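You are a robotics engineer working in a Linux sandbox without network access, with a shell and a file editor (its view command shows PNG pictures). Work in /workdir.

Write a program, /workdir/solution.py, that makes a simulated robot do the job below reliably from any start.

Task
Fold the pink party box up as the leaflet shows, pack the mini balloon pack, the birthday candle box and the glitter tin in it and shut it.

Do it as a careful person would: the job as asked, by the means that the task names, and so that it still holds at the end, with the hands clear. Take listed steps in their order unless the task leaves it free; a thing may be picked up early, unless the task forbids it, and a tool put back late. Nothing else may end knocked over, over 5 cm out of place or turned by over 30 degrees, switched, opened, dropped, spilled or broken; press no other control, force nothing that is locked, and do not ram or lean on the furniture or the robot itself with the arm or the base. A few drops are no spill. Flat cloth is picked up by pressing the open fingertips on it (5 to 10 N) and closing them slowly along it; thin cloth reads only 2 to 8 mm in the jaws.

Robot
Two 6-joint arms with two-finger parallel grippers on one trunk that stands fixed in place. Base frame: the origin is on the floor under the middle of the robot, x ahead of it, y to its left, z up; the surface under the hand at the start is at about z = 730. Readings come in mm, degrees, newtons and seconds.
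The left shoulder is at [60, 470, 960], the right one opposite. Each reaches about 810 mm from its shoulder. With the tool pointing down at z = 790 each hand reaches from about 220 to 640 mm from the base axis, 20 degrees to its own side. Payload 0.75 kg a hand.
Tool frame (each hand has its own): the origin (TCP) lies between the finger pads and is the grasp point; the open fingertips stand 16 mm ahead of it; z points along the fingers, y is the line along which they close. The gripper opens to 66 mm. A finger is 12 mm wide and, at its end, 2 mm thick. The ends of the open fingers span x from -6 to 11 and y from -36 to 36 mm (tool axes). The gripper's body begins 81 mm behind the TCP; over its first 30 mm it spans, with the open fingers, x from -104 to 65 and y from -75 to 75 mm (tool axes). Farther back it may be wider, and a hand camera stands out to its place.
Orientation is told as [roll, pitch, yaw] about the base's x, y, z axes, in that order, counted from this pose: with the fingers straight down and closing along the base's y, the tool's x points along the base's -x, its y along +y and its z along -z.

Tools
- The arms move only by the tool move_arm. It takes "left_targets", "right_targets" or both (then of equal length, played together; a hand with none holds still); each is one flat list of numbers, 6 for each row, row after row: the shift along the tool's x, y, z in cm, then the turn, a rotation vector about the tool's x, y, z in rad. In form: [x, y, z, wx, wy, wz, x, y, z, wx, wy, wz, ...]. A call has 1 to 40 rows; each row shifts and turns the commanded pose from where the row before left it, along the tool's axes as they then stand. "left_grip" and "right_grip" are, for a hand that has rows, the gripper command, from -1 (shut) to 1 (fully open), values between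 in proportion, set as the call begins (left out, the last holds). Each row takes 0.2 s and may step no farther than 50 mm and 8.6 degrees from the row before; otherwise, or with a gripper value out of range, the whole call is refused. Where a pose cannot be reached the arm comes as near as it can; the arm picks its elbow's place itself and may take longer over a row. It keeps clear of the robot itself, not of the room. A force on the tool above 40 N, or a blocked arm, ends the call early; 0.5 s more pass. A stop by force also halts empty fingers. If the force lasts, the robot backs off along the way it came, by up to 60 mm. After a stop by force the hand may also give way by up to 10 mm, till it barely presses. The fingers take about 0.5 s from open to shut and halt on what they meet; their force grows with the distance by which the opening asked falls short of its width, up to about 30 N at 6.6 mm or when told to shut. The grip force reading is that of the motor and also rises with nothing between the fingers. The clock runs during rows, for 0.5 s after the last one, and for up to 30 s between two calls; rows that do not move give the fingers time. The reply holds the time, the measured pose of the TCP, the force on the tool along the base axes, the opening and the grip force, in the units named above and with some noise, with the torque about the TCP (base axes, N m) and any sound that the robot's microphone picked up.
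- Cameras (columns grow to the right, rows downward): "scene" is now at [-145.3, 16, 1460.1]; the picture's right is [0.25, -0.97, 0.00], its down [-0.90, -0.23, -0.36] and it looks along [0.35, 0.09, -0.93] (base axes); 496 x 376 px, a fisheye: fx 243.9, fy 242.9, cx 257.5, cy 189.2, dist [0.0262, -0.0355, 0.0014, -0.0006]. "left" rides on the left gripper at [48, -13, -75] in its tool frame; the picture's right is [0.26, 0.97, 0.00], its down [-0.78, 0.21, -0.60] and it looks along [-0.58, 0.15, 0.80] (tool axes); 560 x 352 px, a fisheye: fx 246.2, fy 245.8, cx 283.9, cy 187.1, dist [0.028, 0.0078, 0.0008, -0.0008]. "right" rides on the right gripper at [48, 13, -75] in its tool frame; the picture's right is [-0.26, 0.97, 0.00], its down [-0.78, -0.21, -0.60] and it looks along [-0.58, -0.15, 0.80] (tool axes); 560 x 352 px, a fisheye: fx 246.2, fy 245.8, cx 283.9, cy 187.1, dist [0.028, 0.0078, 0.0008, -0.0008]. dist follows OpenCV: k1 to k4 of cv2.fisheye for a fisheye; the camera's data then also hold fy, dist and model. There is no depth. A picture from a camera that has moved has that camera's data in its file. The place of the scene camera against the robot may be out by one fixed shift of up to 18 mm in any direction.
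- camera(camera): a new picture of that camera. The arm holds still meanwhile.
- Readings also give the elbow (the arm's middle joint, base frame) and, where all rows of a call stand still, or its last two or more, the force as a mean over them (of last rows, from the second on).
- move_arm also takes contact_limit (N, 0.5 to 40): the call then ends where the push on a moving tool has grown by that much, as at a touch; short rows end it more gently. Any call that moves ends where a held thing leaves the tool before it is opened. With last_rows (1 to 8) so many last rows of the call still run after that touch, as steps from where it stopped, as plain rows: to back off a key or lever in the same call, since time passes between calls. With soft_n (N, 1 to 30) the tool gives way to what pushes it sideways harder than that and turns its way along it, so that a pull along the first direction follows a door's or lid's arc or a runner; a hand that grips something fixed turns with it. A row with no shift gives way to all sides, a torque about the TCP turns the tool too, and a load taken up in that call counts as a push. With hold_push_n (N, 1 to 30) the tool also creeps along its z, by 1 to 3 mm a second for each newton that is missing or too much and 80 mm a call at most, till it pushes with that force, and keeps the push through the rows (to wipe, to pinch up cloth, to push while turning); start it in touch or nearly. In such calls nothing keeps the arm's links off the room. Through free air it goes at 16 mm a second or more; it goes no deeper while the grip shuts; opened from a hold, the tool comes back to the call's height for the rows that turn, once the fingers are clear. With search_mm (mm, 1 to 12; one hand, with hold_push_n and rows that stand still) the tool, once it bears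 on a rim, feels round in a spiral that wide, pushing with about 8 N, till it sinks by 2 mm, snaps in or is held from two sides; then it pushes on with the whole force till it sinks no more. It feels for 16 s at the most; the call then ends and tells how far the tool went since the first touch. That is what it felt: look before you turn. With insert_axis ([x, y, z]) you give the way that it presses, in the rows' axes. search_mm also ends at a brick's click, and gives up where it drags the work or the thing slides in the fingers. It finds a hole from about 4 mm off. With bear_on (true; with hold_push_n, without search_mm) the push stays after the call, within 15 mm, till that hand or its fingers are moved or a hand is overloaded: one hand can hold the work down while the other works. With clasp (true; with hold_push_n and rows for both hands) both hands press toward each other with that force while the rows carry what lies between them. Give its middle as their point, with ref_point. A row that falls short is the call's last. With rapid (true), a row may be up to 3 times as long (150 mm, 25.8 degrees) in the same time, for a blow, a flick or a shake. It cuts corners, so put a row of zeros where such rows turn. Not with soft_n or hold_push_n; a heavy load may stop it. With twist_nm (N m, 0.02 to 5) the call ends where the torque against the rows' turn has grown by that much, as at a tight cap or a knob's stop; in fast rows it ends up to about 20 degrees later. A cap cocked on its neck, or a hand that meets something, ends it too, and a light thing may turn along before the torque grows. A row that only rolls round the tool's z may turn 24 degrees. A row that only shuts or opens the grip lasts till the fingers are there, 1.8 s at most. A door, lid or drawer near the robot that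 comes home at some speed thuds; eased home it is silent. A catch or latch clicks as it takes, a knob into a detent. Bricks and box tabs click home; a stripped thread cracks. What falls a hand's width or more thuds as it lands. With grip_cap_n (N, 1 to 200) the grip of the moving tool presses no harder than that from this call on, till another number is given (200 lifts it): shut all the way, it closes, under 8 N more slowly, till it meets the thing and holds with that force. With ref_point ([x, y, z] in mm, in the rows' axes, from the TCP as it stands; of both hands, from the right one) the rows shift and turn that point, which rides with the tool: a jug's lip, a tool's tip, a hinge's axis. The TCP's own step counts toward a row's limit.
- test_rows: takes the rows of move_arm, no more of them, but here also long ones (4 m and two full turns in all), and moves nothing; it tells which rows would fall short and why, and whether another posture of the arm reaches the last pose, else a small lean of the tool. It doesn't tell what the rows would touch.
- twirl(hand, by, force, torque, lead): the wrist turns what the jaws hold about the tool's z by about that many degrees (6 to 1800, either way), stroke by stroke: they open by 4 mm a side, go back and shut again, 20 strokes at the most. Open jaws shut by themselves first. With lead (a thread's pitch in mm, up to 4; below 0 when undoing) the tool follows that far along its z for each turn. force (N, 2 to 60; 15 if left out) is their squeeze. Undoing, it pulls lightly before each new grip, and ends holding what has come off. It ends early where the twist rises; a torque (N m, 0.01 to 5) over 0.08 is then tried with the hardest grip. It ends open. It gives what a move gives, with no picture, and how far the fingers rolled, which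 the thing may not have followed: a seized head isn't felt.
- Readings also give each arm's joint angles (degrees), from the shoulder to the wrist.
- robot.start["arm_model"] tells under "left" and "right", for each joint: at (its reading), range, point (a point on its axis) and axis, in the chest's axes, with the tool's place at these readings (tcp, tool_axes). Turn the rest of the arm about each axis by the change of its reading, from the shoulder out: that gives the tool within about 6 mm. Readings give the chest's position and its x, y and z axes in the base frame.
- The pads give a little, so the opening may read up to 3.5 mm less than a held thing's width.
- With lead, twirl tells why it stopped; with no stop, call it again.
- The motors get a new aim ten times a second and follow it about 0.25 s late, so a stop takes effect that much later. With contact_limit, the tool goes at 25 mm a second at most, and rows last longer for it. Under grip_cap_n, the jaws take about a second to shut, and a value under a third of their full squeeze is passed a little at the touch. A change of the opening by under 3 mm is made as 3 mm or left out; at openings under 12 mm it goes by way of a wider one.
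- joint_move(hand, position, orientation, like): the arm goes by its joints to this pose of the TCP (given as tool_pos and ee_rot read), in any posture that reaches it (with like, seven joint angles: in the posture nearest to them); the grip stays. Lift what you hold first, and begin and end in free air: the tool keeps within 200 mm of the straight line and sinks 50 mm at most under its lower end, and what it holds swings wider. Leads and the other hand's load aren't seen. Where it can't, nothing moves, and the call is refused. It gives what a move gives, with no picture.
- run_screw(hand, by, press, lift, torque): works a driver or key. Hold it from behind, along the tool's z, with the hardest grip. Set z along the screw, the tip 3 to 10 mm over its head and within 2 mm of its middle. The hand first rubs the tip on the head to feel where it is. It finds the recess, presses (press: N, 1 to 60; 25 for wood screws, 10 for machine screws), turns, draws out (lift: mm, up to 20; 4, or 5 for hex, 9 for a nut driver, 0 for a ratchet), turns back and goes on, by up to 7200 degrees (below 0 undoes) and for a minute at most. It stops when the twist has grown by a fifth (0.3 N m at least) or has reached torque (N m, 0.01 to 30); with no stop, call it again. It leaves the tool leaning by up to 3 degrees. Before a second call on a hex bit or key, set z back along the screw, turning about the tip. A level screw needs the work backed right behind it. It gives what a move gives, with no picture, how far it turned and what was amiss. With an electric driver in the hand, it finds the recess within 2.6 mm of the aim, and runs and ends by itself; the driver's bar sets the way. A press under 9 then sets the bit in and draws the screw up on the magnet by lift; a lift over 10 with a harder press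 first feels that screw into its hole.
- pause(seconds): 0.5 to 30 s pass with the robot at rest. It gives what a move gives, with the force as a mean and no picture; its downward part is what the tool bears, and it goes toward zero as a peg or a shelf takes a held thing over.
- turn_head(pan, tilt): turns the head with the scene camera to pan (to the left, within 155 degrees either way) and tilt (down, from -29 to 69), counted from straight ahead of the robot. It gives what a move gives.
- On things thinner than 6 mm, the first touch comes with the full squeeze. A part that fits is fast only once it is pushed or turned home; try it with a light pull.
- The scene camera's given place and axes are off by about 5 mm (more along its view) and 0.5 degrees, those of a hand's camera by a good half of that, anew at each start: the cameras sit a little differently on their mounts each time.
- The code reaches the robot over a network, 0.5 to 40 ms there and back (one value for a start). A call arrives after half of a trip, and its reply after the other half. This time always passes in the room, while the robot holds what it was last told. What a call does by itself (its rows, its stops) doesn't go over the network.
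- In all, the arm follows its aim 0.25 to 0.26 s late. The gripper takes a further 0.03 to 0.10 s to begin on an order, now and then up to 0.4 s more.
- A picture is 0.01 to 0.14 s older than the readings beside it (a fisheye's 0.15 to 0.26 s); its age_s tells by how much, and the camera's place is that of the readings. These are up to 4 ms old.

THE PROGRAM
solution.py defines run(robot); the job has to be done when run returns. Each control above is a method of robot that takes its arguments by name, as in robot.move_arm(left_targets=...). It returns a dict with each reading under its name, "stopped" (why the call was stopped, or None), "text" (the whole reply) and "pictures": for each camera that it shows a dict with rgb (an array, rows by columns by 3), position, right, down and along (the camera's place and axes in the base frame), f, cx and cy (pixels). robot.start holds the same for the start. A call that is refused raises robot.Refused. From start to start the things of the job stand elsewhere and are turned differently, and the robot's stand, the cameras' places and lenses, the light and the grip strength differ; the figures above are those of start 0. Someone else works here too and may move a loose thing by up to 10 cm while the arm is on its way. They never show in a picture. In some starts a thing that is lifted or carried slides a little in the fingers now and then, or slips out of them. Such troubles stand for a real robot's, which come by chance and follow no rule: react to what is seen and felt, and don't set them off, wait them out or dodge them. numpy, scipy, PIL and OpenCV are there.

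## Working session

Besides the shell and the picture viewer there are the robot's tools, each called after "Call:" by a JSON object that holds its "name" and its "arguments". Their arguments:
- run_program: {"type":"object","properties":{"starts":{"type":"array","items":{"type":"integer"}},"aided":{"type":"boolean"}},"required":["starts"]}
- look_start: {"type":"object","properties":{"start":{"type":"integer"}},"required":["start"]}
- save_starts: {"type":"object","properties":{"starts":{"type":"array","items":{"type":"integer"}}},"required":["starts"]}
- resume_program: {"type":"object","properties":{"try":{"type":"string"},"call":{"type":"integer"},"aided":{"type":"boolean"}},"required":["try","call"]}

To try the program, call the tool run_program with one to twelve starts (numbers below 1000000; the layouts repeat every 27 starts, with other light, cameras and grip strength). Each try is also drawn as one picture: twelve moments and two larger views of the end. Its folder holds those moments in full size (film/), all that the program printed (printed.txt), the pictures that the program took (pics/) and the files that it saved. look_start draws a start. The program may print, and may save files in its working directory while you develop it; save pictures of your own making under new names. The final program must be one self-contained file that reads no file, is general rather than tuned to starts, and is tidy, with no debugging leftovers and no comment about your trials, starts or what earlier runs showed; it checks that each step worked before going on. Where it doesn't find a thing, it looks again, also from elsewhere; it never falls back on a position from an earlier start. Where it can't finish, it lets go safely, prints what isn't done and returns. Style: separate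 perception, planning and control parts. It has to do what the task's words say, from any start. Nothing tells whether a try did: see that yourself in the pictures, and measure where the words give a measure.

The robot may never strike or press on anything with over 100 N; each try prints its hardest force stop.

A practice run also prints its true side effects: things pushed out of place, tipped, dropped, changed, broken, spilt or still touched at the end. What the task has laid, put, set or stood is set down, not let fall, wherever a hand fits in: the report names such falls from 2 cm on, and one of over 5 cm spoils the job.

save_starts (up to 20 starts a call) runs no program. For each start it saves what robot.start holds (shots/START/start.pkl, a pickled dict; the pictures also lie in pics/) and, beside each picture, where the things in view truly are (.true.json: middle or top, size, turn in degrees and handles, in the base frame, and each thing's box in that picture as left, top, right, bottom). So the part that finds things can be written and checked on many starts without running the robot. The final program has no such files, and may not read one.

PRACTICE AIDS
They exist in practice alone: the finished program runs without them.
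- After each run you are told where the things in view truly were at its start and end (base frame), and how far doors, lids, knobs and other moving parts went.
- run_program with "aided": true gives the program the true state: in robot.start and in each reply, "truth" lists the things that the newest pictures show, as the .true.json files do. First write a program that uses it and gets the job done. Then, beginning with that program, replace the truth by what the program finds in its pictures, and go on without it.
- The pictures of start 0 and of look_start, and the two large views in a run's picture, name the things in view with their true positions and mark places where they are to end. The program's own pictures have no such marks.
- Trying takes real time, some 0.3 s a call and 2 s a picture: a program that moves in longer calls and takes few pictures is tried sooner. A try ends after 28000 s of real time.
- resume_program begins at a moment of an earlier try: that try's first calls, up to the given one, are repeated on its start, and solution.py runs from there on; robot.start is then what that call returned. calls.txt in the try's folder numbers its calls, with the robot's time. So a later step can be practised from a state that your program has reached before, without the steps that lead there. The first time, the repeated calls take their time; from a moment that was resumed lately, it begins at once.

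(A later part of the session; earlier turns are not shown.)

```bash
cd /workdir && cat src/sight.py src/kinematics.py dev/traced.py dev/sum.sh solution.py
```

```text
from box import *

# ---------------------------------------------------------------------------
# Perception: pictures
# ---------------------------------------------------------------------------


class View:
    """A picture, sorted into pink card, plain background and what is too dark to tell."""

    def __init__(self, picture, carrier, state):
        self.carrier, self.state = carrier, state
        self.focal = np.array([picture["f"], picture["fy"]])
        self.centre = np.array([picture["cx"], picture["cy"]])
        self.bend = np.r_[picture["dist"][::-1], 1.0]
        self.rgb = cv2.GaussianBlur(picture["rgb"].astype(np.float32), (0, 0), 0.7)
        red, green, blue = self.rgb.transpose(2, 0, 1)
        total = red + green + blue + 30
        self.magenta = (red + blue) / 2 - green
        self.card = (self.magenta > 0.036 * total) & (self.magenta > 9) & (np.abs(red - blue - 0.1 * total) < 0.14 * total)
        self.ground = (self.magenta < 0.018 * total) & ((total > 330) | (red - blue > 0.09 * total)) & (total > 150)

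    def camera(self, errors=None):
        return self.carrier.camera_at(self.state, errors)

    def pixels(self, points):
        """Where points that are given in the camera's axes show."""
        radius = np.hypot(points[..., 0], points[..., 1]) + 1e-9
        angle = np.arctan2(radius, points[..., 2])
        bent = angle * np.polyval(self.bend, np.minimum(angle, 1.35) ** 2)
        return self.centre + self.focal * points[..., :2] * (bent / radius)[..., None]

    def project(self, points):
        return self.pixels(apply(inverse(self.camera()), points))

    def slopes(self, points, camera):
        """The pixels of points in the room, and how they move with each millimetre along x, y and z."""
        near = self.pixels(apply(inverse(camera), points + np.vstack([np.zeros(3), 0.1 * np.eye(3)])[:, None]))
        return near[0], 10 * (near[1:] - near[0]).transpose(1, 2, 0)

    def from_above(self, centre, reach, step, height):
        """Pixel maps of a level square round a centre: rows run along x, columns along y."""
        ticks = np.arange(-reach, reach + step / 2, step)
        grid = np.stack(np.broadcast_arrays(centre[0] + ticks[:, None], centre[1] + ticks, height), -1)
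        return self.project(grid).astype(np.float32)


def sample(image, pixels, smooth=False):
    return cv2.remap(image.astype(np.float32), pixels.astype(np.float32), None,
                     cv2.INTER_LINEAR if smooth else cv2.INTER_NEAREST)


def crossings(pixels, normals, reach, level, inside, outside):
    """How far along each normal the picture passes from inside to outside; NaN where it does not."""
    steps = np.arange(-reach - 4, reach + 4.1, 0.5)
    rays = pixels[:, None] + normals[:, None] * steps[:, None]
    level, inside, outside = sample(level, rays, True), sample(inside, rays), sample(outside, rays)
    fall = level[:, 6:-10] - level[:, 10:-6]
    valid = inside[:, :-16] * inside[:, 4:-12] * outside[:, 12:-4] * outside[:, 16:]
    rows, best = np.arange(len(pixels)), (fall * valid * np.exp(-(steps[8:-8] / reach) ** 2)).argmax(1)
    around = np.clip(best[:, None] + np.arange(-3, 4), 0, fall.shape[1] - 1)
    weights = np.maximum(fall[rows[:, None], around] - 0.4 * fall[rows, best][:, None], 1e-6)
    found = (weights * steps[8:-8][around]).sum(1) / weights.sum(1)
    return np.where((valid[rows, best] > 0) & (fall[rows, best] > 0) & (np.abs(found) < reach - 0.5), found, np.nan)


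# ---------------------------------------------------------------------------
# Perception: the box's model fitted to its outline in the pictures
# ---------------------------------------------------------------------------

NAMES = list(PANELS)
CREASES = NAMES[1:]


def rim(outline, spacing):
    """Points along a closed outline, and the outward normals there."""
    points, normals = [], []
    sense = np.sign(cv2.contourArea(outline.astype(np.float32), True))
    for a, b in zip(outline, np.roll(outline, -1, 0)):
        count = int(np.linalg.norm(b - a) / spacing + 1)
        points += [a + (b - a) * (i + 0.5) / count for i in range(count)]
        normals += [sense * unit([b[1] - a[1], a[0] - b[0]])] * count
    return np.pad(points, ((0, 0), (0, 1))), np.pad(normals, ((0, 0), (0, 1)))


def carried_by(name):
    return [name] + (carried_by(PANELS[name].parent) if PANELS[name].parent else [])


RIMS = [rim(PANELS[name].outline, 4.0) for name in NAMES]
RIM_PANEL = np.concatenate([[i] * len(points) for i, (points, _) in enumerate(RIMS)])
RIM_POINTS, RIM_NORMALS = (np.vstack(part) for part in zip(*RIMS))
CARRIES = np.array([[crease in carried_by(name) for crease in CREASES] for name in NAMES])


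def rim_in_room(box, eye):
    """Rim points on those faces of the panels that are turned to the eye, their normals, and the faces' slant."""
    frames = np.array(list(box.frames().values()))[RIM_PANEL]
    points = np.einsum("nij,nj->ni", frames[:, :3, :3], RIM_POINTS) + frames[:, :3, 3]
    facing = (unit(eye - points) * frames[:, :3, 2]).sum(1)
    points += frames[:, :3, 2] * CARD * (facing > 0)[:, None]
    return points, np.einsum("nij,nj->ni", frames[:, :3, :3], RIM_NORMALS), frames[:, :3, 2], np.abs(facing)


def silhouette(view, pixels):
    mask = np.zeros(view.card.shape, np.uint8)
    for outline in np.split(np.round(16 * pixels).astype(np.int32), np.flatnonzero(np.diff(RIM_PANEL)) + 1):
        cv2.fillPoly(mask, [outline], 1, shift=4)
    return mask


def shadow(view, box):
    """The pixels that the box would cover."""
    camera = view.camera()
    return silhouette(view, view.pixels(apply(inverse(camera), rim_in_room(box, camera[:3, 3])[0])))


def outline_misfit(view, box, reach):
    """For points of the box's outline: their panel, their place, the slope of the misfit there and the misfit (px)."""
    camera = view.camera()
    points, outward, upward, facing = rim_in_room(box, camera[:3, 3])
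    pixels, slopes = view.slopes(points, camera)
    along = unit(np.einsum("nij,nj->ni", slopes, np.cross(upward, outward)))
    normals = along[:, ::-1] * [1, -1]
    normals *= np.sign(np.einsum("ni,nij,nj->n", normals, slopes, outward))[:, None]
    covered = sample(silhouette(view, pixels), pixels[:, None] + normals[:, None] * np.array([-4, -2, 2, 3.5, 5])[:, None])
    keep = np.flatnonzero(covered[:, :2].all(1) & ~covered[:, 2:].any(1) & (facing > 0.08))
    found = crossings(pixels[keep], normals[keep], reach, view.magenta, view.card, view.ground) if len(keep) else keep
    keep, found = keep[np.isfinite(found)], found[np.isfinite(found)]
    return RIM_PANEL[keep], points[keep], np.einsum("ni,nij->nj", normals[keep], slopes[keep]), found


def box_slopes(box, panels, points, slopes):
    """How the misfit changes with x, y, yaw, height, roll, pitch and each crease."""
    frames = box.frames()
    floor = frames["floor"]
    axes = np.array([Z, floor[:3, 0], floor[:3, 1]] + [frames[name][:3, :3] @ PANELS[name].axis for name in CREASES])
    pivots = np.array([[*box.place[:2], TABLE], floor[:3, 3], floor[:3, 3]]
                      + [apply(frames[name], PANELS[name].crease) for name in CREASES])
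    turns = np.radians(np.cross(points, slopes) @ axes.T - slopes @ np.cross(axes, pivots).T)
    return np.column_stack([slopes[:, :2], turns[:, 0], slopes @ floor[:3, 2], turns[:, 1:3], turns[:, 3:] * CARRIES[panels]])


def camera_slopes(view, points, slopes):
    """How the misfit changes with the errors of what carries the camera."""
    errors, back = view.carrier.errors, inverse(view.camera())
    moves = np.array([view.camera(errors + 0.01 * step) @ back for step in np.eye(len(errors))])
    spins = moves[:, [2, 0, 1], [1, 2, 0]]
    return -100 * (np.cross(points, slopes) @ spins.T + slopes @ moves[:, :3, 3].T)


def changed(box, step):
    angles = {name: box.angles[name] + change for name, change in zip(CREASES, step[6:])}
    return Box(*(box.place + step[:3]), angles, box.tilt @ pose(step[3] * Z, from_rotvec([*step[4:6], 0])))


def fit_outline(views, box, doubt, reaches, carriers=()):
    """Fits the box, and the errors of the carriers, to the pictures. Returns the box and how doubtful each value stays."""
    first = np.cumsum([len(doubt)] + [len(carrier.errors) for carrier in carriers])
    prior = np.concatenate([doubt] + [carrier.doubt for carrier in carriers]) ** -2.0
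    offset = np.concatenate([np.zeros(len(doubt))] + [carrier.errors for carrier in carriers])
    for reach in reaches:
        rows, misfits, noises = [], [], []
        for view in views:
            near = max(3.0, reach * view.carrier.closeness)
            panels, points, slopes, misfit = outline_misfit(view, box, near)
            block = np.zeros((len(misfit), len(prior)))
            block[:, :len(doubt)] = box_slopes(box, panels, points, slopes)
            if view.carrier in carriers:
                i = carriers.index(view.carrier)
                block[:, first[i]:first[i + 1]] = camera_slopes(view, points, slopes)
            rows.append(block)
            misfits.append(misfit)
            noises.append(np.hypot(0.1 * near, 0.5 * np.linalg.norm(slopes, axis=1)))
        noise = np.concatenate(noises)
        rows, misfit, step = np.vstack(rows) / noise[:, None], np.concatenate(misfits) / noise, np.zeros(len(prior))
        for bound in (6, 4, 3, 2, 2, 2):
            weighted = rows.T * (0.15 / (1 + ((misfit - rows @ step) / bound) ** 2) ** 2)
            information = weighted @ rows + np.diag(prior)
            step = np.linalg.solve(information, weighted @ misfit - prior * offset)
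        offset += step
        box = changed(box, step[:len(doubt)])
        for carrier, a, b in zip(carriers, first, first[1:]):
            carrier.errors = offset[a:b].copy()
    return box, np.sqrt(np.diag(np.linalg.inv(information)))


def doubt_of(box, place, lift=0.0, loose=()):
    """How far the box may be from where it is thought to be, in the order of `changed`."""
    def give(name):
        lying = not lift and all(abs(box.angles[crease]) < 4 for crease in carried_by(name)[:-1])
        return 12 if name in loose else 0.05 if lying else 1.5
    return np.array([place, place, place / 2, lift, lift / 2, lift / 2] + [give(name) for name in CREASES]) + 0.01


def search_table(view, box, reach, yaws):
    """Where within reach the box matches the pink in a picture best."""
    step, size = 4.0, 320
    evidence = view.card.astype(np.float32) - view.ground
    around = sample(evidence, view.from_above(box.place, size + reach, step, TABLE), True)
    inner, best = view.from_above(box.place, size, step, TABLE), (-np.inf, None)
    for yaw in yaws:
        shape = sample(shadow(view, Box(*(box.place + yaw * Z), box.angles, box.tilt)), inner, True)
        _, score, _, (column, row) = cv2.minMaxLoc(cv2.matchTemplate(around, shape, cv2.TM_CCORR))
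        if score > best[0]:
            best = score, box.place + [row * step - reach, column * step - reach, yaw]
    return Box(*best[1], box.angles, box.tilt)


def match(views, box):
    """How much pink, less how much background, the box would cover in the pictures."""
    masks = [shadow(view, box) > 0 for view in views]
    return sum((int(view.card[mask].sum()) - int(view.ground[mask].sum())) / view.carrier.closeness ** 2
               for view, mask in zip(views, masks))


def bare_share(view, box):
    """The share of the box's place in a picture at which the background shows."""
    mask = shadow(view, box) > 0
    return (view.ground[mask].sum() + 1) / (view.ground[mask].sum() + view.card[mask].sum() + 1)


def shows(views, box):
    """Whether the box is to be seen at that place in one of the pictures."""
    return any(view.card[shadow(view, box) > 0].sum() > 400 and bare_share(view, box) < 0.3 for view in views)


def blur(view, box):
    """How far the outline in a picture lies from the box's, as a rule (px)."""
    misfit = outline_misfit(view, box, 4)[3]
    return np.median(np.abs(misfit)) if len(misfit) > 20 else np.inf


def scan_crease(views, box, name):
    """The fold of one crease that matches best; where the pictures do not tell, the expected one stays."""
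    expected = box.angles[name]
    angles = [expected + change for change in range(-120, 121, 8) if -4 < expected + change < 130]
    return box.folded({name: max(angles, key=lambda a: match(views, box.folded({name: a})) - 6 * abs(a - expected))})


def track(views, box, loose=(), lifted=False):
    """The box as the pictures show it; the first is the scene's. `loose` names the creases that were worked on."""
    def refined(box):
        for name in loose:
            box = scan_crease(views, box, name)
        box = fit_outline(views, box, doubt_of(box, 8, 8 * lifted), (30, 20, 12))[0]
        return fit_outline(views, box, doubt_of(box, 4, 4 * lifted, loose), (12, 8, 5, 3))[0]
    found = [refined(box)]
    if not lifted and bare_share(views[0], found[0]) > 0.06:
        moved = box
        for reach, yaws in ((160, range(-48, 49, 6)), (32, range(-6, 7, 3))):
            moved = search_table(views[0], moved, reach, yaws)
        found.append(refined(moved))
    return max(found, key=lambda box: match(views, box))


# ---------------------------------------------------------------------------
# Perception: the goods
# ---------------------------------------------------------------------------

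SHELF_SIDE = -330.0


def goods_mask(view, name):
    red, green, blue = view.rgb.transpose(2, 0, 1)
    total = red + green + blue + 40
    if name == "balloon pack":
        return (blue - red > 0.1 * total) & (blue - green > 0.04 * total)
    if name == "candle box":
        return (green - blue - 0.8 * np.abs(red - green) > 0.095 * total) & (red > green - 0.02 * total)
    return (green - red > 0.06 * total) & (green - blue > 0.07 * total)


def goods_rim(name):
    length, width, height = GOODS[name]
    if name == "glitter tin":
        outline = np.array([turn(Z, a) @ X * length / 2 for a in range(0, 360, 10)])
    else:
        corners = np.array([(1, 1, 0), (-1, 1, 0), (-1, -1, 0), (1, -1, 0)]) * [length / 2, width / 2, 0]
        outline = np.linspace(corners, np.roll(corners, 1, 0), 6)[1:].reshape(-1, 3)
    return np.vstack([outline, outline + height * Z])


def spot_goods(views, name, near, reach):
    """The place within reach where the thing's colour shows best, or None. `near` also tells its top's height."""
    step, radius = 3.0, GOODS[name][0] / 2
    seen = np.max([sample(goods_mask(view, name), view.from_above(near, reach + 60, step, near[2])) for view in views], 0)
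    ticks = np.arange(-60, 61, step)
    distance = np.hypot(ticks[:, None], ticks)
    disc = ((distance < radius) - 1.0 * (np.abs(distance - radius - 16) < 8)) / (distance < radius).sum()
    score = np.minimum(cv2.matchTemplate(seen, disc.astype(np.float32), cv2.TM_CCORR), 0.7)
    offsets = np.moveaxis(np.indices(score.shape), 0, -1) * step - reach
    score[near[1] + offsets[..., 1] < SHELF_SIDE] = 0
    best = np.unravel_index((score - np.linalg.norm(offsets, axis=-1) / 1500).argmax(), score.shape)
    return np.array([*(near[:2] + offsets[best]), near[2]]) if score[best] > 0.2 else None


def fit_goods(views, name, top, levels):
    """The frame under a thing that was spotted at `top` and lies on one of the levels, or None."""
    body, ways = goods_rim(name), np.array([(turn(Z, a) @ X)[:2] for a in range(0, 360, 10)]).T
    ring = top + np.array([turn(Z, a) @ X * (GOODS[name][0] / 2 + 26) for a in range(0, 360, 15)])
    extents = []
    for view in views:
        region = cv2.fillPoly(np.zeros(view.card.shape, np.uint8), [np.int32(view.project(ring))], 1)
        _, labels, stats, _ = cv2.connectedComponentsWithStats(region * goods_mask(view, name))
        areas = stats[1:, cv2.CC_STAT_AREA]
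        if areas.sum() > 0.06 * region.sum() > 0:
            pixels = np.argwhere(np.isin(labels, 1 + np.flatnonzero(areas > 0.02 * areas.max() + 2)))[:, ::-1]
            extents.append((view, (pixels @ ways).max(0)))
    if not extents:
        return None

    def misfit(x, level):
        points = apply(pose([*x[:2], level], turn(Z, x[2])), body)
        return np.concatenate([(view.project(points) @ ways).max(0) - extent - x[3] for view, extent in extents] + [4 * x[3:]])
    fits = [(least_squares(misfit, [*top[:2], yaw, 0], loss="cauchy", args=(level,), max_nfev=25), level)
            for level in levels for yaw in ((0,) if name == "glitter tin" else (0, 45, 90, 135))]
    fit, level = min(fits, key=lambda pair: pair[0].cost)
    return pose([*fit.x[:2], level], turn(Z, fit.x[2]))
from geom import *

# ---------------------------------------------------------------------------
# Arm model
# ---------------------------------------------------------------------------

JOINTS = [0, 1, 3, 4, 5, 6]
LINK_MASS = (0.8, 0.32, 0.41, 0.12, 0.75)


class Chain:
    """The joints of one arm as the motors know them."""

    def __init__(self, start, side):
        model = start["arm_model"][side]
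        chest = np.array(start["chest position"], float) * Z
        self.home = np.array(model["at"], float)[JOINTS]
        self.limits = np.array(model["range"], float)[JOINTS]
        self.points = np.array(model["point"], float)[JOINTS] + chest
        self.axes = unit(np.array(model["axis"], float)[JOINTS])
        axes = Rotation.from_matrix(np.array(model["tool_axes"]).T).as_matrix()
        self.tool = pose(np.array(model["tcp"]) + chest, axes)
        self.cross = np.array([np.cross(np.eye(3), a) for a in self.axes])
        self.cross2 = self.cross @ self.cross

    def links(self, q):
        """Tool pose, joint points and joint axes."""
        a = np.radians(q - self.home)[:, None, None]
        turns = np.eye(3) + np.sin(a) * self.cross + (1 - np.cos(a)) * self.cross2
        r, t = np.eye(3), np.zeros(3)
        points, axes = np.empty((6, 3)), np.empty((6, 3))
        for i in range(6):
            points[i], axes[i] = r @ self.points[i] + t, r @ self.axes[i]
            r = r @ turns[i]
            t = points[i] - r @ self.points[i]
        return pose(t, r) @ self.tool, points, axes

    def forward(self, q):
        return self.links(q)[0]

    def solve(self, target, q):
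        """Joint angles near q for a tool pose, or None."""
        q = np.array(q, float)
        for _ in range(30):
            tool, points, axes = self.links(q)
            shift = target[:3, 3] - tool[:3, 3]
            spin = to_rotvec(target[:3, :3] @ tool[:3, :3].T)
            if np.abs(shift).max() < 0.01 and np.abs(spin).max() < 0.005:
                return q
            jacobian = np.vstack([np.radians(np.cross(axes, tool[:3, 3] - points).T), axes.T])
            step = np.linalg.solve(jacobian.T @ jacobian + 1e-6 * np.eye(6), jacobian.T @ np.r_[shift, spin])
            q += step * min(1.0, 25.0 / np.abs(step).max())
        return None

    def posture(self, target):
        """Joint angles for a tool pose with the elbow up and the wrist bent forward, or None."""
        wrist = apply(target, apply(inverse(self.tool), self.points[4])) - self.points[1]
        swing = np.degrees(np.arctan2(wrist[1], wrist[0])) * self.axes[0, 2]
        home = self.points[4] - self.points[1]
        q = self.home.copy()
        q[0] += swing - np.degrees(np.arctan2(home[1], home[0])) * self.axes[0, 2]
        q[1:5] = 30, 90, 0, 60
        q[5] += wrap(to_rotvec(self.forward(q)[:3, :3].T @ target[:3, :3])[2])
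        q = self.solve(target, q)
        if q is None:
            return None
        if wrap(q[4]) < 0:
            q[3:] = q[3] + 180, -q[4], q[5] + 180
        return wrap(q)

    def within(self, q, margin=2.0):
        return bool((q > self.limits[:, 0] + margin).all() and (q < self.limits[:, 1] - margin).all())

    def load(self, q, force=(0, 0, 0), point=(0, 0, 0)):
        """Torque about each joint (N m) of the arm's weight and of a force on a point of the tool."""
        tool, p, axes = self.links(q)
        centres = [(p[1] + p[2]) / 2, (p[2] + p[3]) / 2, (p[3] + p[4]) / 2,
                   p[4] + 45 * tool[:3, 2], apply(tool, [-10, 0, -100])]
        torque = (np.cross(apply(tool, point) - p, force) * axes).sum(1)
        for link, (mass, centre) in enumerate(zip(LINK_MASS, centres), 1):
            lever = centre - p[:link + 1]
            torque[:link + 1] += 9.81 * mass * (lever[:, 0] * axes[:link + 1, 1] - lever[:, 1] * axes[:link + 1, 0])
        return torque / 1000
"""Job with a trace of every call (uses the truth only for printing)"""
import sys; sys.path[:0]=['/workdir/dev','/workdir/src']
from base import Logged, readlog
from steps import *
import pickle,copy,inspect,time
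np.set_printoptions(suppress=True,linewidth=200,precision=1)
def sh(n): return ''.join(w[0] for w in n.split())+('g' if 'wing' in n else '') if ' ' in n else n
def f(v,p=0): return '['+' '.join('%.*f'%(p,x) for x in v)+']'
SKIP={'take','play','move','grip','wait','view','let_up','where','say','look','views','attempt','run','<lambda>','<listcomp>'}
class Traced(Job):
    ARM=('errors','command','command_known','aim','lead','trim','push','push_point')
    def __init__(s,robot,resume=None):
        s.tf=open('trace.txt','w'); s.T={}; s.G={}; s.ang={n:0. for n in CREASES}; s.shown=dict(s.ang); s.now=robot.start.get('t',0); s.true=None; s.states={}; s.mover=None; s.base=0
        super().__init__(Logged(robot)); s.truth(robot.start)
        if resume:
            S=pickle.load(open('/workdir/runs/%s/states.pkl'%resume[0],'rb')); k=resume[1]; d=S[k]; s.base=k
            for a,x in zip((s.left,s.right),d['arms']): a.__dict__.update(x)
            s.head.errors=d['head']; s.box=Box(*d['box'][0],*d['box'][1:]); s.__dict__.update({k:v for k,v in d['job'].items()}); s.ang={**d['ang'],**{n:x['now'] for n,x in s.T.items() if n in PANELS}}
    @property
    def call(s): return s.base+s.robot.n-1
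    def keep(s,label):
        s.states[s.call]=copy.deepcopy(dict(arms=[{k:getattr(a,k) for k in s.ARM} for a in(s.left,s.right)],head=s.head.errors,box=(s.box.place,s.box.angles,s.box.tilt),ang=s.ang,job={k:getattr(s,k) for k in('first_place','packed')}))
        pickle.dump(s.states,open('states.pkl','wb')); s.say('== %s'%label)
    def say(s,t): s.tf.write('%d %.0fs %s\n'%(s.call,s.now,t)); s.tf.flush()
    def where(s):
        out=[]; fr=inspect.currentframe()
        while fr:
            n=fr.f_code.co_name
            if n not in SKIP and '/src/' in fr.f_code.co_filename: out.append(n+(':%d'%fr.f_lineno if fr.f_code.co_filename.endswith('steps.py') and not any(':' in x for x in out) else ''))
            fr=fr.f_back
        k=[i for i,x in enumerate(out) if ':' in x]
        return '<'.join(out[max(0,k[0]-1):k[0]+2] if k else out[:1])
    def truth(s,o):
        if 'truth' not in o: return
        t=o['truth']; t=t['things'] if isinstance(t,dict) else t
        s.G.update({x['name']:x for x in t}); s.T={x['name'].replace('pink party ','').replace('box ',''):x for x in t}
        s.ang.update({n:x['now'] for n,x in s.T.items() if n in PANELS})
        if 'box' not in s.T: return
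        b=s.T['box']; p=np.array(b['centre'][:2]+[b['yaw']+90],float); N=[n for n in s.T if n in PANELS]
        def mk(x): return Box(*x[:3],s.ang,pose(x[3]*Z,from_rotvec([*x[4:],0])))
        def res(x):
            F=mk(x).frames(); r=[apply(F['floor'],CARD/2*Z)-b['centre']]
            for n in N:
                d=apply(F[n],PANELS[n].crease)-s.T[n]['pivot']; ax=F[n][:3,:3]@PANELS[n].axis; r+=[d-ax*(d@ax),30*np.cross(ax,s.T[n]['axis'])]
            return np.concatenate(r+[.01*x[3:]])
        s.true=mk(least_squares(res,np.r_[p,b['centre'][2]-731,0,0],max_nfev=8).x)
    def take(s,o):
        super().take(o); s.truth(o); s.now=o.get('t',s.now); a=s.mover; t=s.where()
        if a:
            B=(s.true or s.box).frame; t+=' %s %s e%s g%.1f F%s'%(a.side[0],f((inverse(B)@a.hand)[:3,3]),f(B[:3,:3].T@(a.hand-a.goal)[:3,3]),a.gap,f(B[:3,:3].T@a.force))
        ch=[n for n in CREASES if abs(s.ang[n]-s.shown[n])>2.5]; t+=' '+' '.join('%s=%.0f'%(sh(n),s.ang[n]) for n in ch); s.shown.update({n:s.ang[n] for n in ch})
        if s.true:
            p=np.r_[s.true.frame[:2,3],heading(s.true.frame),s.true.frame[2,3]-TABLE]
            if np.abs(p-getattr(s,'shownp',0)).max()>2.5: t+=' box'+f(p); s.shownp=p
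        if o.get('stopped'): t+=' STOP '+o['stopped'][:80]
        if o.get('heard'): t+=' HEARD '+str(o['heard'])
        if 'out of reach' in o.get('text',''): t+=' OUT '+[v for k,v in o.items() if 'out of reach' in k][0][:110]
        if a or ch or not t.startswith(('calib','approach')): s.say(t)
        return o
    def play(s,a,*x,**k):
        s.mover=a
        try: return super().play(a,*x,**k)
        finally: s.mover=None
    def view(s,arm=None):
        v=super().view(arm); s.truth(s.robot.last); s.robot.note('view',cam=arm.side if arm else 'scene',state=v.state,errors=v.carrier.errors.copy()); return v
    def look(s,*arms,expected=(),lifted=False):
        s.robot.note('look',box=(s.box.place,s.box.angles,s.box.tilt),expected=dict(expected),lifted=lifted); pre=s.box
        try: super().look(*arms,expected=expected,lifted=lifted)
        finally:
            s.robot.note('seen',box=(s.box.place,s.box.angles,s.box.tilt),true=s.true and (s.true.place,s.true.angles,s.true.tilt))
            def d(a,b): e=inverse(b.frame)@a.frame; return f(e[:3,3],1)+f(to_rotvec(e[:3,:3]),1)
            s.say('LOOK '+s.where()+' moved'+d(s.box,pre)+(' err'+d(s.box,s.true) if s.true else '')+' '+' '.join('%s=%.0f'%(sh(n),s.box.angles[n])+('(%.0f)'%s.ang[n] if n in s.T else '') for n in CREASES if n in expected or (n in s.T and abs(s.box.angles[n]-s.ang[n])>4)))
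    def locate(s,name,*a,**k):
        F=super().locate(name,*a,**k); t=[x for n,x in s.G.items() if n.endswith(name)]
        s.say('LOCATE %s %s'%(name,None if F is None else f([*F[:3,3],heading(F)],1)+(' true%s'%f(t[0]['centre'][:2]+[t[0]['foot_top_z'][0],t[0]['yaw']+90]) if t else ''))); return F
    def calibrate(s):
        super().calibrate(); s.say('CAL %s %s %s box%s true%s'%(f(s.left.errors,1),f(s.right.errors,1),f(s.head.errors,1),f(s.box.place,1),s.true and f(s.true.place,1)))
    def survey(s,creases):
        super().survey(creases); s.say('SURVEY %s true%s '%(f(s.box.place),s.true and f(s.true.place))+' '.join('%s=%.0f(%.0f)'%(sh(n),s.box.angles[n],s.ang[n]) for n in creases))
    def clear_hands(s):
        e=sys.exc_info()[1]; s.say('CLEAR %s'%e); super().clear_hands()
for name in 'get_ready raise_long_walls drag_blank lever_front_wall raise_front_wall hand_over crease_left_flap take_back_wall crease_right_flap raise_back_wall fold_ears hold fold_ear close_left_side close_right_side raise_side draw_ears roll_side pack_goods pack fold_lid_flaps fold_wing shut_lid'.split():
    def wrapit(name):
        def g(s,*a,**k): s.keep(name+str(list(a) or '')); return getattr(Job,name)(s,*a,**k)
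        return g
    setattr(Traced,name,wrapit(name))
SKIP.add('g')
#!/bin/bash
# sum.sh RUN : the notable lines of all traces of a run
for d in /workdir/runs/$1*; do echo "-- $(basename $d) $(tail -1 $d/trace.txt | cut -c1-30)"; grep -E "STOP|HEARD|CLEAR s|CLEAR t|OUT|SURVEY" $d/trace.txt | sed 's/STOP stopped in row/STOP/' | cut -c1-${2:-170}; done
import sys; sys.path.insert(0,'/workdir/dev')
from traced import *
def run(robot):
    Traced(robot).run()
```

```bash
cd /workdir && ls runs | tail -5 && dev/sum.sh 074 && sed -n '/== close_left_side/,/== pack_goods/p' runs/074_start29/trace.txt | cut -c1-190
```

```text
072_start9
073_start27
074_start27
074_start28
074_start29
-- 074_start27 380 651s park<clear_hands:515 
260 431s lock_tab:328<roll_side l [-7 79 20] e[3 2 4] g10.1 F[-8 10 7] low=90 lwt=80 liw=100 HEARD click
295 482s lock_tab:328<roll_side r [-11 -83 22] e[1 0 5] g10.1 F[-7 -19 6] rwt=84 riw=97 HEARD click
324 547s CLEAR the balloon pack does not stay in its place
332 558s SURVEY [336 106 43] true[334 108 43] 
349 595s CLEAR the balloon pack does not stay in its place
357 605s SURVEY [336 106 43] true[334 108 43] 
374 642s CLEAR the balloon pack does not stay in its place
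-- 074_start28 407 667s park<clear_hands:515 
66 101s drag_blank:62<raise_long_walls l [38 -3 3] e[-10 -7 1] g65.9 F[9 -4 -1]  box[351 219 -2 -0] STOP 5 (left hand): the force on the tool passed its limit at 40 N (th
66 101s CLEAR stopped in row 5 (left hand): the force on the tool passed its limit at 40 N (the readings are from after the stop)
84 125s SURVEY [350 216 -3] true[350 219 -2] bw=-0(0) fw=2(0) lwt=3(-0)
289 459s lock_tab:328<roll_side l [-11 78 18] e[3 1 1] g10.1 F[-7 10 8] lwt=82 liw=98 HEARD click
341 534s CLEAR the right tab does not lock
357 565s SURVEY [320 113 -0] true[321 116 0] row=10(9) rwt=89(155) riw=85(22)
371 591s CLEAR the right hand does not hold the card
387 624s SURVEY [317 187 0] true[317 190 1] row=4(3) rwt=96(154) riw=78(24)
401 649s CLEAR the right hand does not hold the card
-- 074_start29 487 796s park<clear_hands:515 
262 428s lock_tab:328<roll_side l [-7 81 18] e[1 2 2] g9.9 F[-6 9 7] lwt=83 liw=98 HEARD click
297 480s lock_tab:328<roll_side r [-6 -80 25] e[2 0 7] g10.1 F[-8 -21 8] rwt=91 riw=89 HEARD click
421 679s crimp_flap:449<fold_wing r [54 -48 101] e[4 -3 0] g11.6 F[-6 -11 4] rlwg=162 STOP 3 (right hand): the held thing left the tool; the commanded pose 
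223 375s == close_left_side
223 375s == raise_side[1]
224 381s swing<approach:29<raise_side l [-8 190 73] e[-1 1 -1] g40.0 F[-0 1 -5] 
227 382s LOOK approach:30<raise_side moved[-0.3 -0.9 0.0][0.0 -0.0 0.3] err[5.8 0.2 0.0][-0.2 -0.2 0.0] lfe=88(82) rfe=85(79)
228 385s raise_side:264<close_left_side l [-8 143 38] e[-0 3 -1] g40.3 F[-1 2 -6] lwt=63 liw=3
229 386s pinch:36<raise_side l [-8 141 40] e[0 1 -1] g1.7 F[0 2 -1] low=3 lwt=78 liw=7
230 388s raise_side:269<close_left_side l [-8 83 87] e[0 6 -2] g1.7 F[-4 9 1] lfe=86 low=77 lwt=38 liw=-3 row=1
231 393s raise_side:271<close_left_side 
232 395s raise_side:272<close_left_side l [-8 128 74] e[0 2 -2] g1.7 F[8 -4 -4] lfe=82 low=43
233 397s let_go<raise_side:273<close_left_side l [-9 131 124] e[-2 2 -2] g29.9 F[-1 -0 -5] 
235 398s raise_side:275<close_left_side 
236 398s LOOK raise_side:275<close_left_side moved[-0.0 -0.1 0.0][-0.0 -0.0 0.1] err[6.1 0.1 0.2][-0.1 -0.1 -0.0] lfe=88(82) low=43(42) rfe=85(79)
237 400s release<close_left_side:346 r [8 -148 87] e[0 -1 -3] g60.0 F[7 10 -4]  box[340 152 -0 -0]
237 400s == draw_ears[-1]
238 402s swing<approach:29<draw_ears r [10 -104 116] e[0 -0 -0] g44.1 F[8 10 -5] 
241 403s LOOK approach:30<draw_ears moved[-1.2 -3.1 0.0][0.0 -0.0 -0.1] err[6.0 1.0 0.1][-0.1 -0.3 0.2] lfe=88(82) rfe=85(79)
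242 404s draw_ears:292<close_left_side r [8 -70 67] e[-1 0 0] g44.1 F[-5 -7 5] 
243 405s press<draw_ears:293<close_left_side r [6 -69 62] e[2 0 1] g44.1 F[-4 -5 5] 
244 406s press<draw_ears:293<close_left_side r [7 -69 53] e[-2 1 0] g44.1 F[-6 -8 5] 
245 407s press<draw_ears:293<close_left_side r [6 -69 52] e[-2 1 -1] g43.8 F[-7 -9 9] 
246 408s draw_ears:297<close_left_side r [6 -67 52] e[-1 3 2] g43.5 F[-2 -3 13] rbe=85
247 409s draw_ears:298<close_left_side r [6 -68 50] e[-1 2 -0] g32.5 F[-3 -4 11] fw=82 bw=80
248 410s draw_ears:297<close_left_side r [5 -68 50] e[-1 2 4] g32.2 F[-2 -4 15] 
249 411s draw_ears:298<close_left_side r [6 -68 46] e[-1 2 0] g22.0 F[-1 -3 13] fw=86 bw=84
250 411s draw_ears:297<close_left_side r [6 -68 46] e[1 3 5] g21.8 F[-1 -3 17] 
251 413s draw_ears:298<close_left_side r [6 -69 42] e[0 1 1] g11.9 F[-1 -3 15] fw=91 bw=89 rbe=82
251 413s == roll_side[1]
253 414s roll_side:304<close_left_side 
254 414s LOOK roll_side:304<close_left_side moved[0.5 -1.1 -0.0][0.0 -0.0 0.0] err[5.9 -0.5 0.3][0.2 -0.2 0.1] rfe=85(79)
255 415s roll_side:308<close_left_side l [-8 190 80] e[-1 1 -2] g65.8 F[1 -1 3] 
256 419s roll_side:310<close_left_side l [-7 70 45] e[1 -1 3] g65.8 F[1 -2 6] lfe=89 lbe=89 low=83 lwt=86 liw=28
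257 420s roll_side:315<close_left_side l [-8 63 32] e[0 3 -0] g44.9 F[-6 8 5] low=90 lwt=94 liw=34 rfe=75 rbe=78
258 421s roll_side:315<close_left_side l [-7 68 27] e[1 4 2] g36.0 F[1 -1 9] lwt=99 liw=41
259 422s roll_side:315<close_left_side l [-7 71 20] e[1 3 -0] g31.3 F[1 -1 5] liw=54
260 424s roll_side:317<close_left_side l [-7 74 19] e[1 3 2] g22.9 F[-3 5 9] lwt=89 liw=73
261 426s roll_side:319<close_left_side l [-7 80 19] e[1 3 -0] g9.9 F[6 -5 -2] lwt=70 liw=110
262 428s lock_tab:328<roll_side l [-7 81 18] e[1 2 2] g9.9 F[-6 9 7] lwt=83 liw=98 HEARD click
263 429s lock_tab:337<roll_side l [-7 80 18] e[1 2 -1] g8.1 F[6 -5 -7] lwt=74 liw=107
264 431s close_left_side:351 r [6 -115 121] e[-1 1 -1] g29.9 F[6 8 -7] fw=87 rfe=71
264 431s == close_right_side
265 432s tow:243<close_right_side l [-7 81 18] e[-1 1 -1] g8.1 F[5 -6 -4] rbe=73 box[310 185 -0 -0]
265 432s == raise_side[-1, -80]
266 436s swing<approach:29<raise_side r [-4 -202 75] e[-0 1 -0] g40.0 F[6 9 -6] 
269 437s LOOK approach:30<raise_side moved[-2.9 1.0 0.0][-0.0 -0.0 -0.0] err[6.0 0.3 -0.1][-0.1 -0.1 0.4] lwt=81(74) liw=99(106)
270 439s raise_side:264<close_right_side r [-8 -158 36] e[-1 -1 1] g40.0 F[-5 -9 3] 
271 441s pinch:36<raise_side r [-8 -157 36] e[-1 1 1] g1.7 F[-4 -8 3] rwt=53
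272 443s raise_side:269<close_right_side r [-9 -103 90] e[2 -5 -1] g2.0 F[-8 -18 1] lwt=77 liw=104 rfe=85 row=61 rwt=40 riw=-3 box[311 111 -0 1]
273 448s raise_side:271<close_right_side row=66 rwt=34
274 449s raise_side:272<close_right_side r [-8 -126 80] e[-0 -1 -1] g1.7 F[5 10 -4] row=44 rwt=42 riw=-0 box[309 107 -0 0]
275 451s let_go<raise_side:273<close_right_side r [-8 -125 130] e[1 -0 -1] g29.9 F[-0 -0 -5] 
277 452s raise_side:275<close_right_side 
278 452s LOOK raise_side:275<close_right_side moved[0.4 0.9 -0.0][0.0 -0.0 -0.2] err[5.7 1.3 1.3][-1.6 0.1 -0.4] lwt=81(76) liw=99(104) row=35 rwt=39(43)
279 455s let_go<close_right_side:360 l [-6 82 85] e[-0 -0 -4] g36.2 F[0 0 -6] 
280 459s swing<approach:29<hold_ridge l [-4 100 105] e[-1 1 -2] g50.2 F[5 -5 -3] rfe=80 box[310 106 -0 -2]
283 460s LOOK approach:30<hold_ridge moved[0.2 -1.9 0.0][0.0 -0.0 -0.1] err[5.6 -0.6 2.2][-1.5 0.6 -0.1] lwt=81(76) liw=99(103) rfe=85(80) rwt=38(43)
284 461s press<hold_ridge:282<close_right_side l [-0 83 68] e[0 1 -1] g50.2 F[1 -0 4] 
285 462s press<hold_ridge:282<close_right_side l [-3 81 60] e[0 -0 1] g50.2 F[0 1 5] 
286 463s press<hold_ridge:282<close_right_side l [-3 81 60] e[0 -0 0] g50.2 F[1 1 17] 
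286 463s == roll_side[-1]
288 464s roll_side:304<close_right_side 
289 464s LOOK roll_side:304<close_right_side moved[0.0 1.6 -0.0][0.0 -0.0 0.0] err[6.0 1.3 1.8][-1.6 0.6 -0.2] lwt=81(76) liw=99(103)
290 466s roll_side:308<close_right_side r [-8 -194 82] e[-0 -1 2] g65.8 F[1 2 4] 
291 470s roll_side:310<close_right_side r [-7 -68 47] e[1 1 5] g65.8 F[3 3 6] rfe=88 rbe=88 row=82 rwt=86 riw=27
292 471s roll_side:315<close_right_side r [-7 -62 34] e[1 -1 2] g44.9 F[-7 -18 4] row=89 rwt=92 riw=34
293 473s roll_side:315<close_right_side r [-7 -66 29] e[1 -1 4] g38.0 F[0 2 1] rwt=99 riw=40
294 474s roll_side:315<close_right_side r [-7 -69 27] e[1 -1 8] g29.3 F[5 13 3] riw=48
295 475s roll_side:317<close_right_side r [-6 -72 25] e[1 -1 8] g22.6 F[-6 -13 10] riw=62
296 478s roll_side:319<close_right_side r [-6 -78 26] e[1 -1 7] g10.4 F[3 8 1] rwt=70 riw=108
297 480s lock_tab:328<roll_side r [-6 -80 25] e[2 0 7] g10.1 F[-8 -21 8] rwt=91 riw=89 HEARD click
298 482s lock_tab:337<roll_side r [-6 -79 25] e[2 0 1] g8.4 F[8 18 -5] rwt=80 riw=100
299 484s let_go<close_right_side:366 r [-6 -80 94] e[1 -0 -0] g28.4 F[0 -0 -5] 
300 486s release<close_right_side:367 l [-3 104 145] e[-1 -1 -1] g50.2 F[-0 -0 -5] 
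301 492s park<close_right_side:368 r [20 -257 270] e[-0 0 0] g28.4 F[6 9 3] 
301 492s == pack_goods
```

```bash
cd /workdir && sed -n '/== roll_side/,$p' runs/074_start28/trace.txt | cut -c1-190 | head -90; cat dev/p11.py
```

```text
278 443s == roll_side[1]
280 444s roll_side:304<close_left_side 
281 444s LOOK roll_side:304<close_left_side moved[0.8 -0.6 -0.0][-0.0 -0.0 -0.1] err[0.1 -3.5 0.5][0.2 -0.4 -0.4] rfe=86(80) rbe=86(81)
282 446s roll_side:308<close_left_side l [-12 186 80] e[0 0 -2] g65.9 F[2 -2 4] 
283 449s roll_side:310<close_left_side l [-12 67 44] e[1 -1 1] g65.9 F[3 -1 7] lfe=89 lbe=89 low=83 lwt=86 liw=30
284 450s roll_side:315<close_left_side l [-13 60 32] e[0 2 -1] g45.0 F[-6 7 3] low=90 lwt=92 liw=36 rfe=77 rbe=78
285 452s roll_side:315<close_left_side l [-11 64 25] e[1 4 -0] g35.6 F[0 0 7] lwt=99 liw=42
286 453s roll_side:315<close_left_side l [-11 67 20] e[2 2 -0] g30.6 F[1 -2 5] liw=52
287 454s roll_side:317<close_left_side l [-10 71 19] e[2 2 2] g23.4 F[-4 5 8] lwt=96 liw=63
288 457s roll_side:319<close_left_side l [-10 76 19] e[2 2 -0] g10.1 F[5 -4 -2] lwt=70 liw=110
289 459s lock_tab:328<roll_side l [-11 78 18] e[3 1 1] g10.1 F[-7 10 8] lwt=82 liw=98 HEARD click
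290 461s lock_tab:337<roll_side l [-10 77 18] e[3 1 -1] g8.3 F[7 -6 -2] 
291 462s close_left_side:351 r [-2 -117 119] e[-2 1 -1] g30.2 F[6 9 -6] rfe=73
291 462s == close_right_side
292 464s tow:243<close_right_side l [-10 78 18] e[2 -2 -1] g8.3 F[5 -6 -2] rbe=74 box[316 185 0 1]
292 464s == raise_side[-1, -80]
293 467s swing<approach:29<raise_side r [-14 -202 72] e[-0 -0 -2] g40.3 F[6 8 -5] 
296 468s LOOK approach:30<raise_side moved[-1.9 -1.1 0.0][-0.0 -0.0 0.4] err[0.4 -2.1 -0.6][0.6 -0.0 -0.2] 
297 470s raise_side:264<close_right_side r [-14 -159 33] e[0 1 0] g40.3 F[-4 -9 4] 
298 472s pinch:36<raise_side r [-14 -159 33] e[-0 1 1] g1.8 F[-5 -8 3] row=2 rwt=54
299 474s raise_side:269<close_right_side r [-15 -106 85] e[3 -3 -2] g1.8 F[-6 -16 1] rfe=85 rbe=86 row=64 rwt=35 riw=-3 box[319 111 1 3]
300 479s raise_side:271<close_right_side row=67 rwt=32
301 480s raise_side:272<close_right_side r [-15 -129 74] e[1 -1 -3] g1.8 F[7 11 -3] rfe=83 row=44 rwt=40 riw=-0 box[317 107 1 2]
302 482s let_go<raise_side:273<close_right_side r [-16 -130 128] e[0 -1 -1] g29.9 F[-1 2 -5] 
304 483s raise_side:275<close_right_side  box[317 107 1 -1]
305 483s LOOK raise_side:275<close_right_side moved[-0.1 0.9 -0.0][-0.0 -0.0 0.1] err[-0.3 -1.9 0.8][-1.0 0.2 -0.8] row=36
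306 485s let_go<close_right_side:360 l [-12 82 86] e[-2 1 -2] g36.4 F[-1 1 -5] 
307 489s swing<approach:29<hold_ridge l [-8 96 106] e[0 1 -2] g50.4 F[6 -6 -4] 
310 490s LOOK approach:30<hold_ridge moved[-0.5 -1.1 0.0][0.0 -0.0 -0.3] err[-1.4 -3.2 2.2][-1.3 0.5 -1.1] rfe=86(81)
311 491s press<hold_ridge:282<close_right_side l [-10 77 68] e[0 1 -2] g50.4 F[-1 -1 3] 
312 492s press<hold_ridge:282<close_right_side l [-9 78 60] e[1 -1 0] g50.4 F[1 -3 5] 
313 493s press<hold_ridge:282<close_right_side l [-9 79 59] e[-0 1 -1] g50.4 F[-1 0 14] 
314 494s press<hold_ridge:282<close_right_side l [-9 79 59] e[-0 1 -0] g50.4 F[-3 2 18] 
314 494s == roll_side[-1]
316 495s roll_side:304<close_right_side 
317 495s LOOK roll_side:304<close_right_side moved[0.7 1.7 -0.0][0.0 -0.0 0.1] err[-0.2 -1.2 1.3][-1.1 0.4 -1.1] 
318 497s roll_side:308<close_right_side r [-17 -195 78] e[1 1 -1] g65.9 F[0 1 3] 
319 501s roll_side:310<close_right_side r [-12 -74 45] e[3 -1 3] g65.9 F[-0 -2 6] rbe=82 row=23 rwt=116 riw=8
320 502s roll_side:315<close_right_side r [-10 -75 45] e[7 -8 13] g47.5 F[-11 -27 18] rfe=125 rbe=124 row=32 rwt=122 riw=0 box[319 110 1 -0]
321 503s roll_side:315<close_right_side r [-10 -78 46] e[9 -6 21] g40.3 F[1 0 20] lwt=85 liw=95 rfe=133 rbe=132
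322 504s roll_side:315<close_right_side r [-10 -80 47] e[11 -3 27] g32.4 F[1 0 20] rfe=141 rbe=140 row=35 rwt=125 riw=-3 box[322 114 2 -0]
323 505s roll_side:317<close_right_side r [-13 -80 21] e[9 -0 4] g0.0 F[-4 -11 6] rfe=127 rbe=104 row=3 rwt=156 riw=8
324 506s lock_tab:328<roll_side r [-15 -88 22] e[6 -0 4] g0.0 F[-5 -15 5] rbe=96
325 508s lock_tab:331<roll_side r [-16 -87 18] e[5 0 7] g0.0 F[8 16 -0] rbe=107
326 509s lock_tab:334<roll_side r [-17 -88 17] e[5 -0 3] g0.0 F[7 13 -3] rfe=114
327 511s lock_tab:328<roll_side r [-17 -88 17] e[5 -1 4] g0.0 F[-6 -17 7] rfe=134 rbe=111
328 513s lock_tab:331<roll_side r [-17 -87 14] e[5 1 8] g0.0 F[7 15 1] rbe=120 row=9 riw=13
329 514s lock_tab:334<roll_side r [-17 -88 14] e[4 0 3] g0.0 F[7 12 -3] rfe=120
330 516s lock_tab:328<roll_side r [-17 -88 14] e[4 -0 4] g0.0 F[-7 -17 7] rfe=140
331 518s lock_tab:331<roll_side r [-16 -87 12] e[5 0 8] g0.0 F[7 14 1] riw=17
332 519s lock_tab:334<roll_side r [-16 -87 11] e[5 0 3] g0.0 F[6 12 -2] rfe=123
333 521s lock_tab:328<roll_side r [-16 -88 12] e[5 -1 3] g0.0 F[-6 -16 6] rfe=141
334 523s lock_tab:331<roll_side r [-16 -88 10] e[5 -0 7] g0.0 F[7 13 1] riw=20
335 524s lock_tab:334<roll_side r [-16 -88 10] e[5 -0 3] g0.0 F[6 12 -3] rfe=124
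336 526s lock_tab:328<roll_side r [-16 -89 11] e[5 -2 2] g0.0 F[-7 -16 5] rfe=142
337 528s lock_tab:331<roll_side r [-16 -88 10] e[5 -1 7] g0.0 F[8 14 0] 
338 529s lock_tab:334<roll_side r [-16 -88 9] e[5 -1 3] g0.0 F[8 13 -4] rfe=123
339 531s lock_tab:328<roll_side r [-16 -89 11] e[5 -2 1] g0.0 F[-6 -17 4] rfe=142
340 532s lock_tab:331<roll_side r [-16 -88 9] e[5 -1 6] g0.0 F[8 14 0] 
341 534s lock_tab:334<roll_side r [-16 -88 9] e[5 -1 2] g0.0 F[8 13 -3] rfe=125 riw=23
341 534s CLEAR the right tab does not lock
342 535s back_out:522<clear_hands l [-10 78 59] e[0 1 -3] g50.4 F[6 -5 -5] 
343 537s back_out:523<clear_hands l [-9 92 102] e[0 1 -4] g65.9 F[4 -4 -5] 
344 537s back_out:522<clear_hands r [-17 -92 14] e[-1 -2 -2] g0.0 F[7 14 -6] rfe=118
345 540s back_out:523<clear_hands r [-13 -105 117] e[1 -2 -1] g15.8 F[1 2 -5] 
346 544s park<clear_hands:515 l [10 284 278] e[-0 1 -3] g65.9 F[-0 0 -6] 
347 550s park<clear_hands:515 r [10 -269 267] e[1 -3 -3] g15.8 F[7 9 2] 
348 551s find_box 
350 554s swing l [-78 41 237] e[1 -1 -2] g65.9 F[2 -0 4] 
351 555s survey 
353 558s swing l [9 284 279] e[-1 0 -2] g65.9 F[-1 -0 -5] 
354 561s swing r [-61 -50 246] e[-0 1 0] g65.9 F[-4 -12 -2] 
355 562s survey 
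357 565s swing r [10 -268 267] e[0 -2 -3] g65.9 F[7 8 -0] 
357 565s SURVEY [320 113 -0] true[321 116 0] row=10(9) rwt=89(155) riw=85(22)
357 565s == close_right_side
358 572s swing<approach:29<shift_box l [-24 77 89] e[1 -0 -1] g36.0 F[1 -1 4] 
361 573s LOOK approach:30<shift_box moved[0.3 0.4 -0.0][-0.0 0.0 -0.1] err[-0.8 -2.7 0.4][-0.0 0.1 -0.5] lwt=82(87) liw=99(92) rfe=86(118) rbe=86(118)
362 575s shift_box:250<close_right_side l [-24 79 27] e[-0 1 -3] g36.0 F[-0 2 2] 
363 576s pinch:36<shift_box l [-25 78 26] e[-1 1 -4] g8.3 F[1 -1 4] lwt=87 box[321 117 -0 0]
364 577s tow:243<shift_box l [-25 78 26] e[-0 2 -4] g8.3 F[4 -1 6] 
365 579s tow:243<close_right_side l [-24 77 27] e[-0 0 -3] g8.3 F[5 -6 -6]  box[319 188 1 0]
365 579s == raise_side[-1, -80]
366 585s swing<approach:29<raise_side r [-16 -108 47] e[-0 1 -1] g40.0 F[-5 -7 4] riw=20
369 586s LOOK approach:30<raise_side moved[0.9 0.9 -0.0][0.0 -0.0 0.3] err[0.5 -3.2 -0.2][-0.1 -0.1 -0.5] lwt=82(87) liw=99(93) rfe=86(118) rbe=86(118) rwt=91(155) riw=88(20)
370 590s raise_side:264<close_right_side r [-13 -161 31] e[0 -1 -3] g40.0 F[5 9 -7] rfe=112 row=3 riw=25
371 591s pinch:36<raise_side r [-13 -162 32] e[1 -2 -3] g0.0 F[6 8 -6] 
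371 591s CLEAR the right hand does not hold the card
372 592s back_out:522<clear_hands r [-14 -164 30] e[-1 -1 -3] g0.0 F[4 8 -6] 
373 593s back_out:523<clear_hands r [-12 -178 54] e[0 -1 -3] g15.8 F[5 8 -6] 
from replay import *
import sight
def goodsviews(run):
    run=glob.glob('/workdir/runs/%s*'%run)[0]; L=readlog(run); base=int(open(run+'/trace.txt').readline().split()[0]); st=L[0][4]; out={}
    for n,tag,name,k,o in L:
        if name=='camera': pic=o['pictures'][k['camera']]
        if name=='note:view':
            c=Head() if k['cam']=='scene' else Arm(st,k['cam']); c.errors=k['errors']; out[n+base]=(pic,c,k['state'])
    R=[]
    for l in open(run+'/trace.txt'):
        w=l.replace('[',' ').replace(']',' ').split()
        if 'LOCATE' in l and 'true' in l and not isinstance(out[int(w[0])][1],Head): R.append((int(w[0]),w[3]+' '+w[4],View(*out[int(w[0])]),np.array(w[-4:],float)))
    return R
if __name__=='__main__':
  ims=[]
  for run in sys.argv[1:]:
    for n,name,v,t in goodsviews(run)[:5]:
        top=spot_goods([v],name,np.array([*t[:2],t[2]+16]),120); o=''; im=v.rgb[...,::-1].astype(np.uint8).copy(); m=goods_mask(v,name); im[m]=im[m]//2+[100,0,120]
        old=sight.least_squares; C=[]
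        def spy(*a,**k): r=old(*a,**k); C.append(r); return r
        sight.least_squares=spy
        for lv in(730,739):
            C.clear(); F=fit_goods([v],name,top,[lv]); r=min(C,key=lambda r:r.cost); o+=' %d: %s cost %.1f bias %.1f'%(lv,f(F[:2,3]-t[:2],1),r.cost,r.x[3])
        sight.least_squares=old
        for u in v.project(apply(F,goods_rim(name))): cv2.circle(im,tuple(np.int32(u).tolist()),1,(0,255,255),-1)
        print(run,n,name,o); ims.append(im)
  ims=ims[:2]+ims[-4:]; cv2.imwrite('/workdir/v/a.png',np.vstack([np.hstack(ims[i:i+2]) for i in(0,2,4)]))
```

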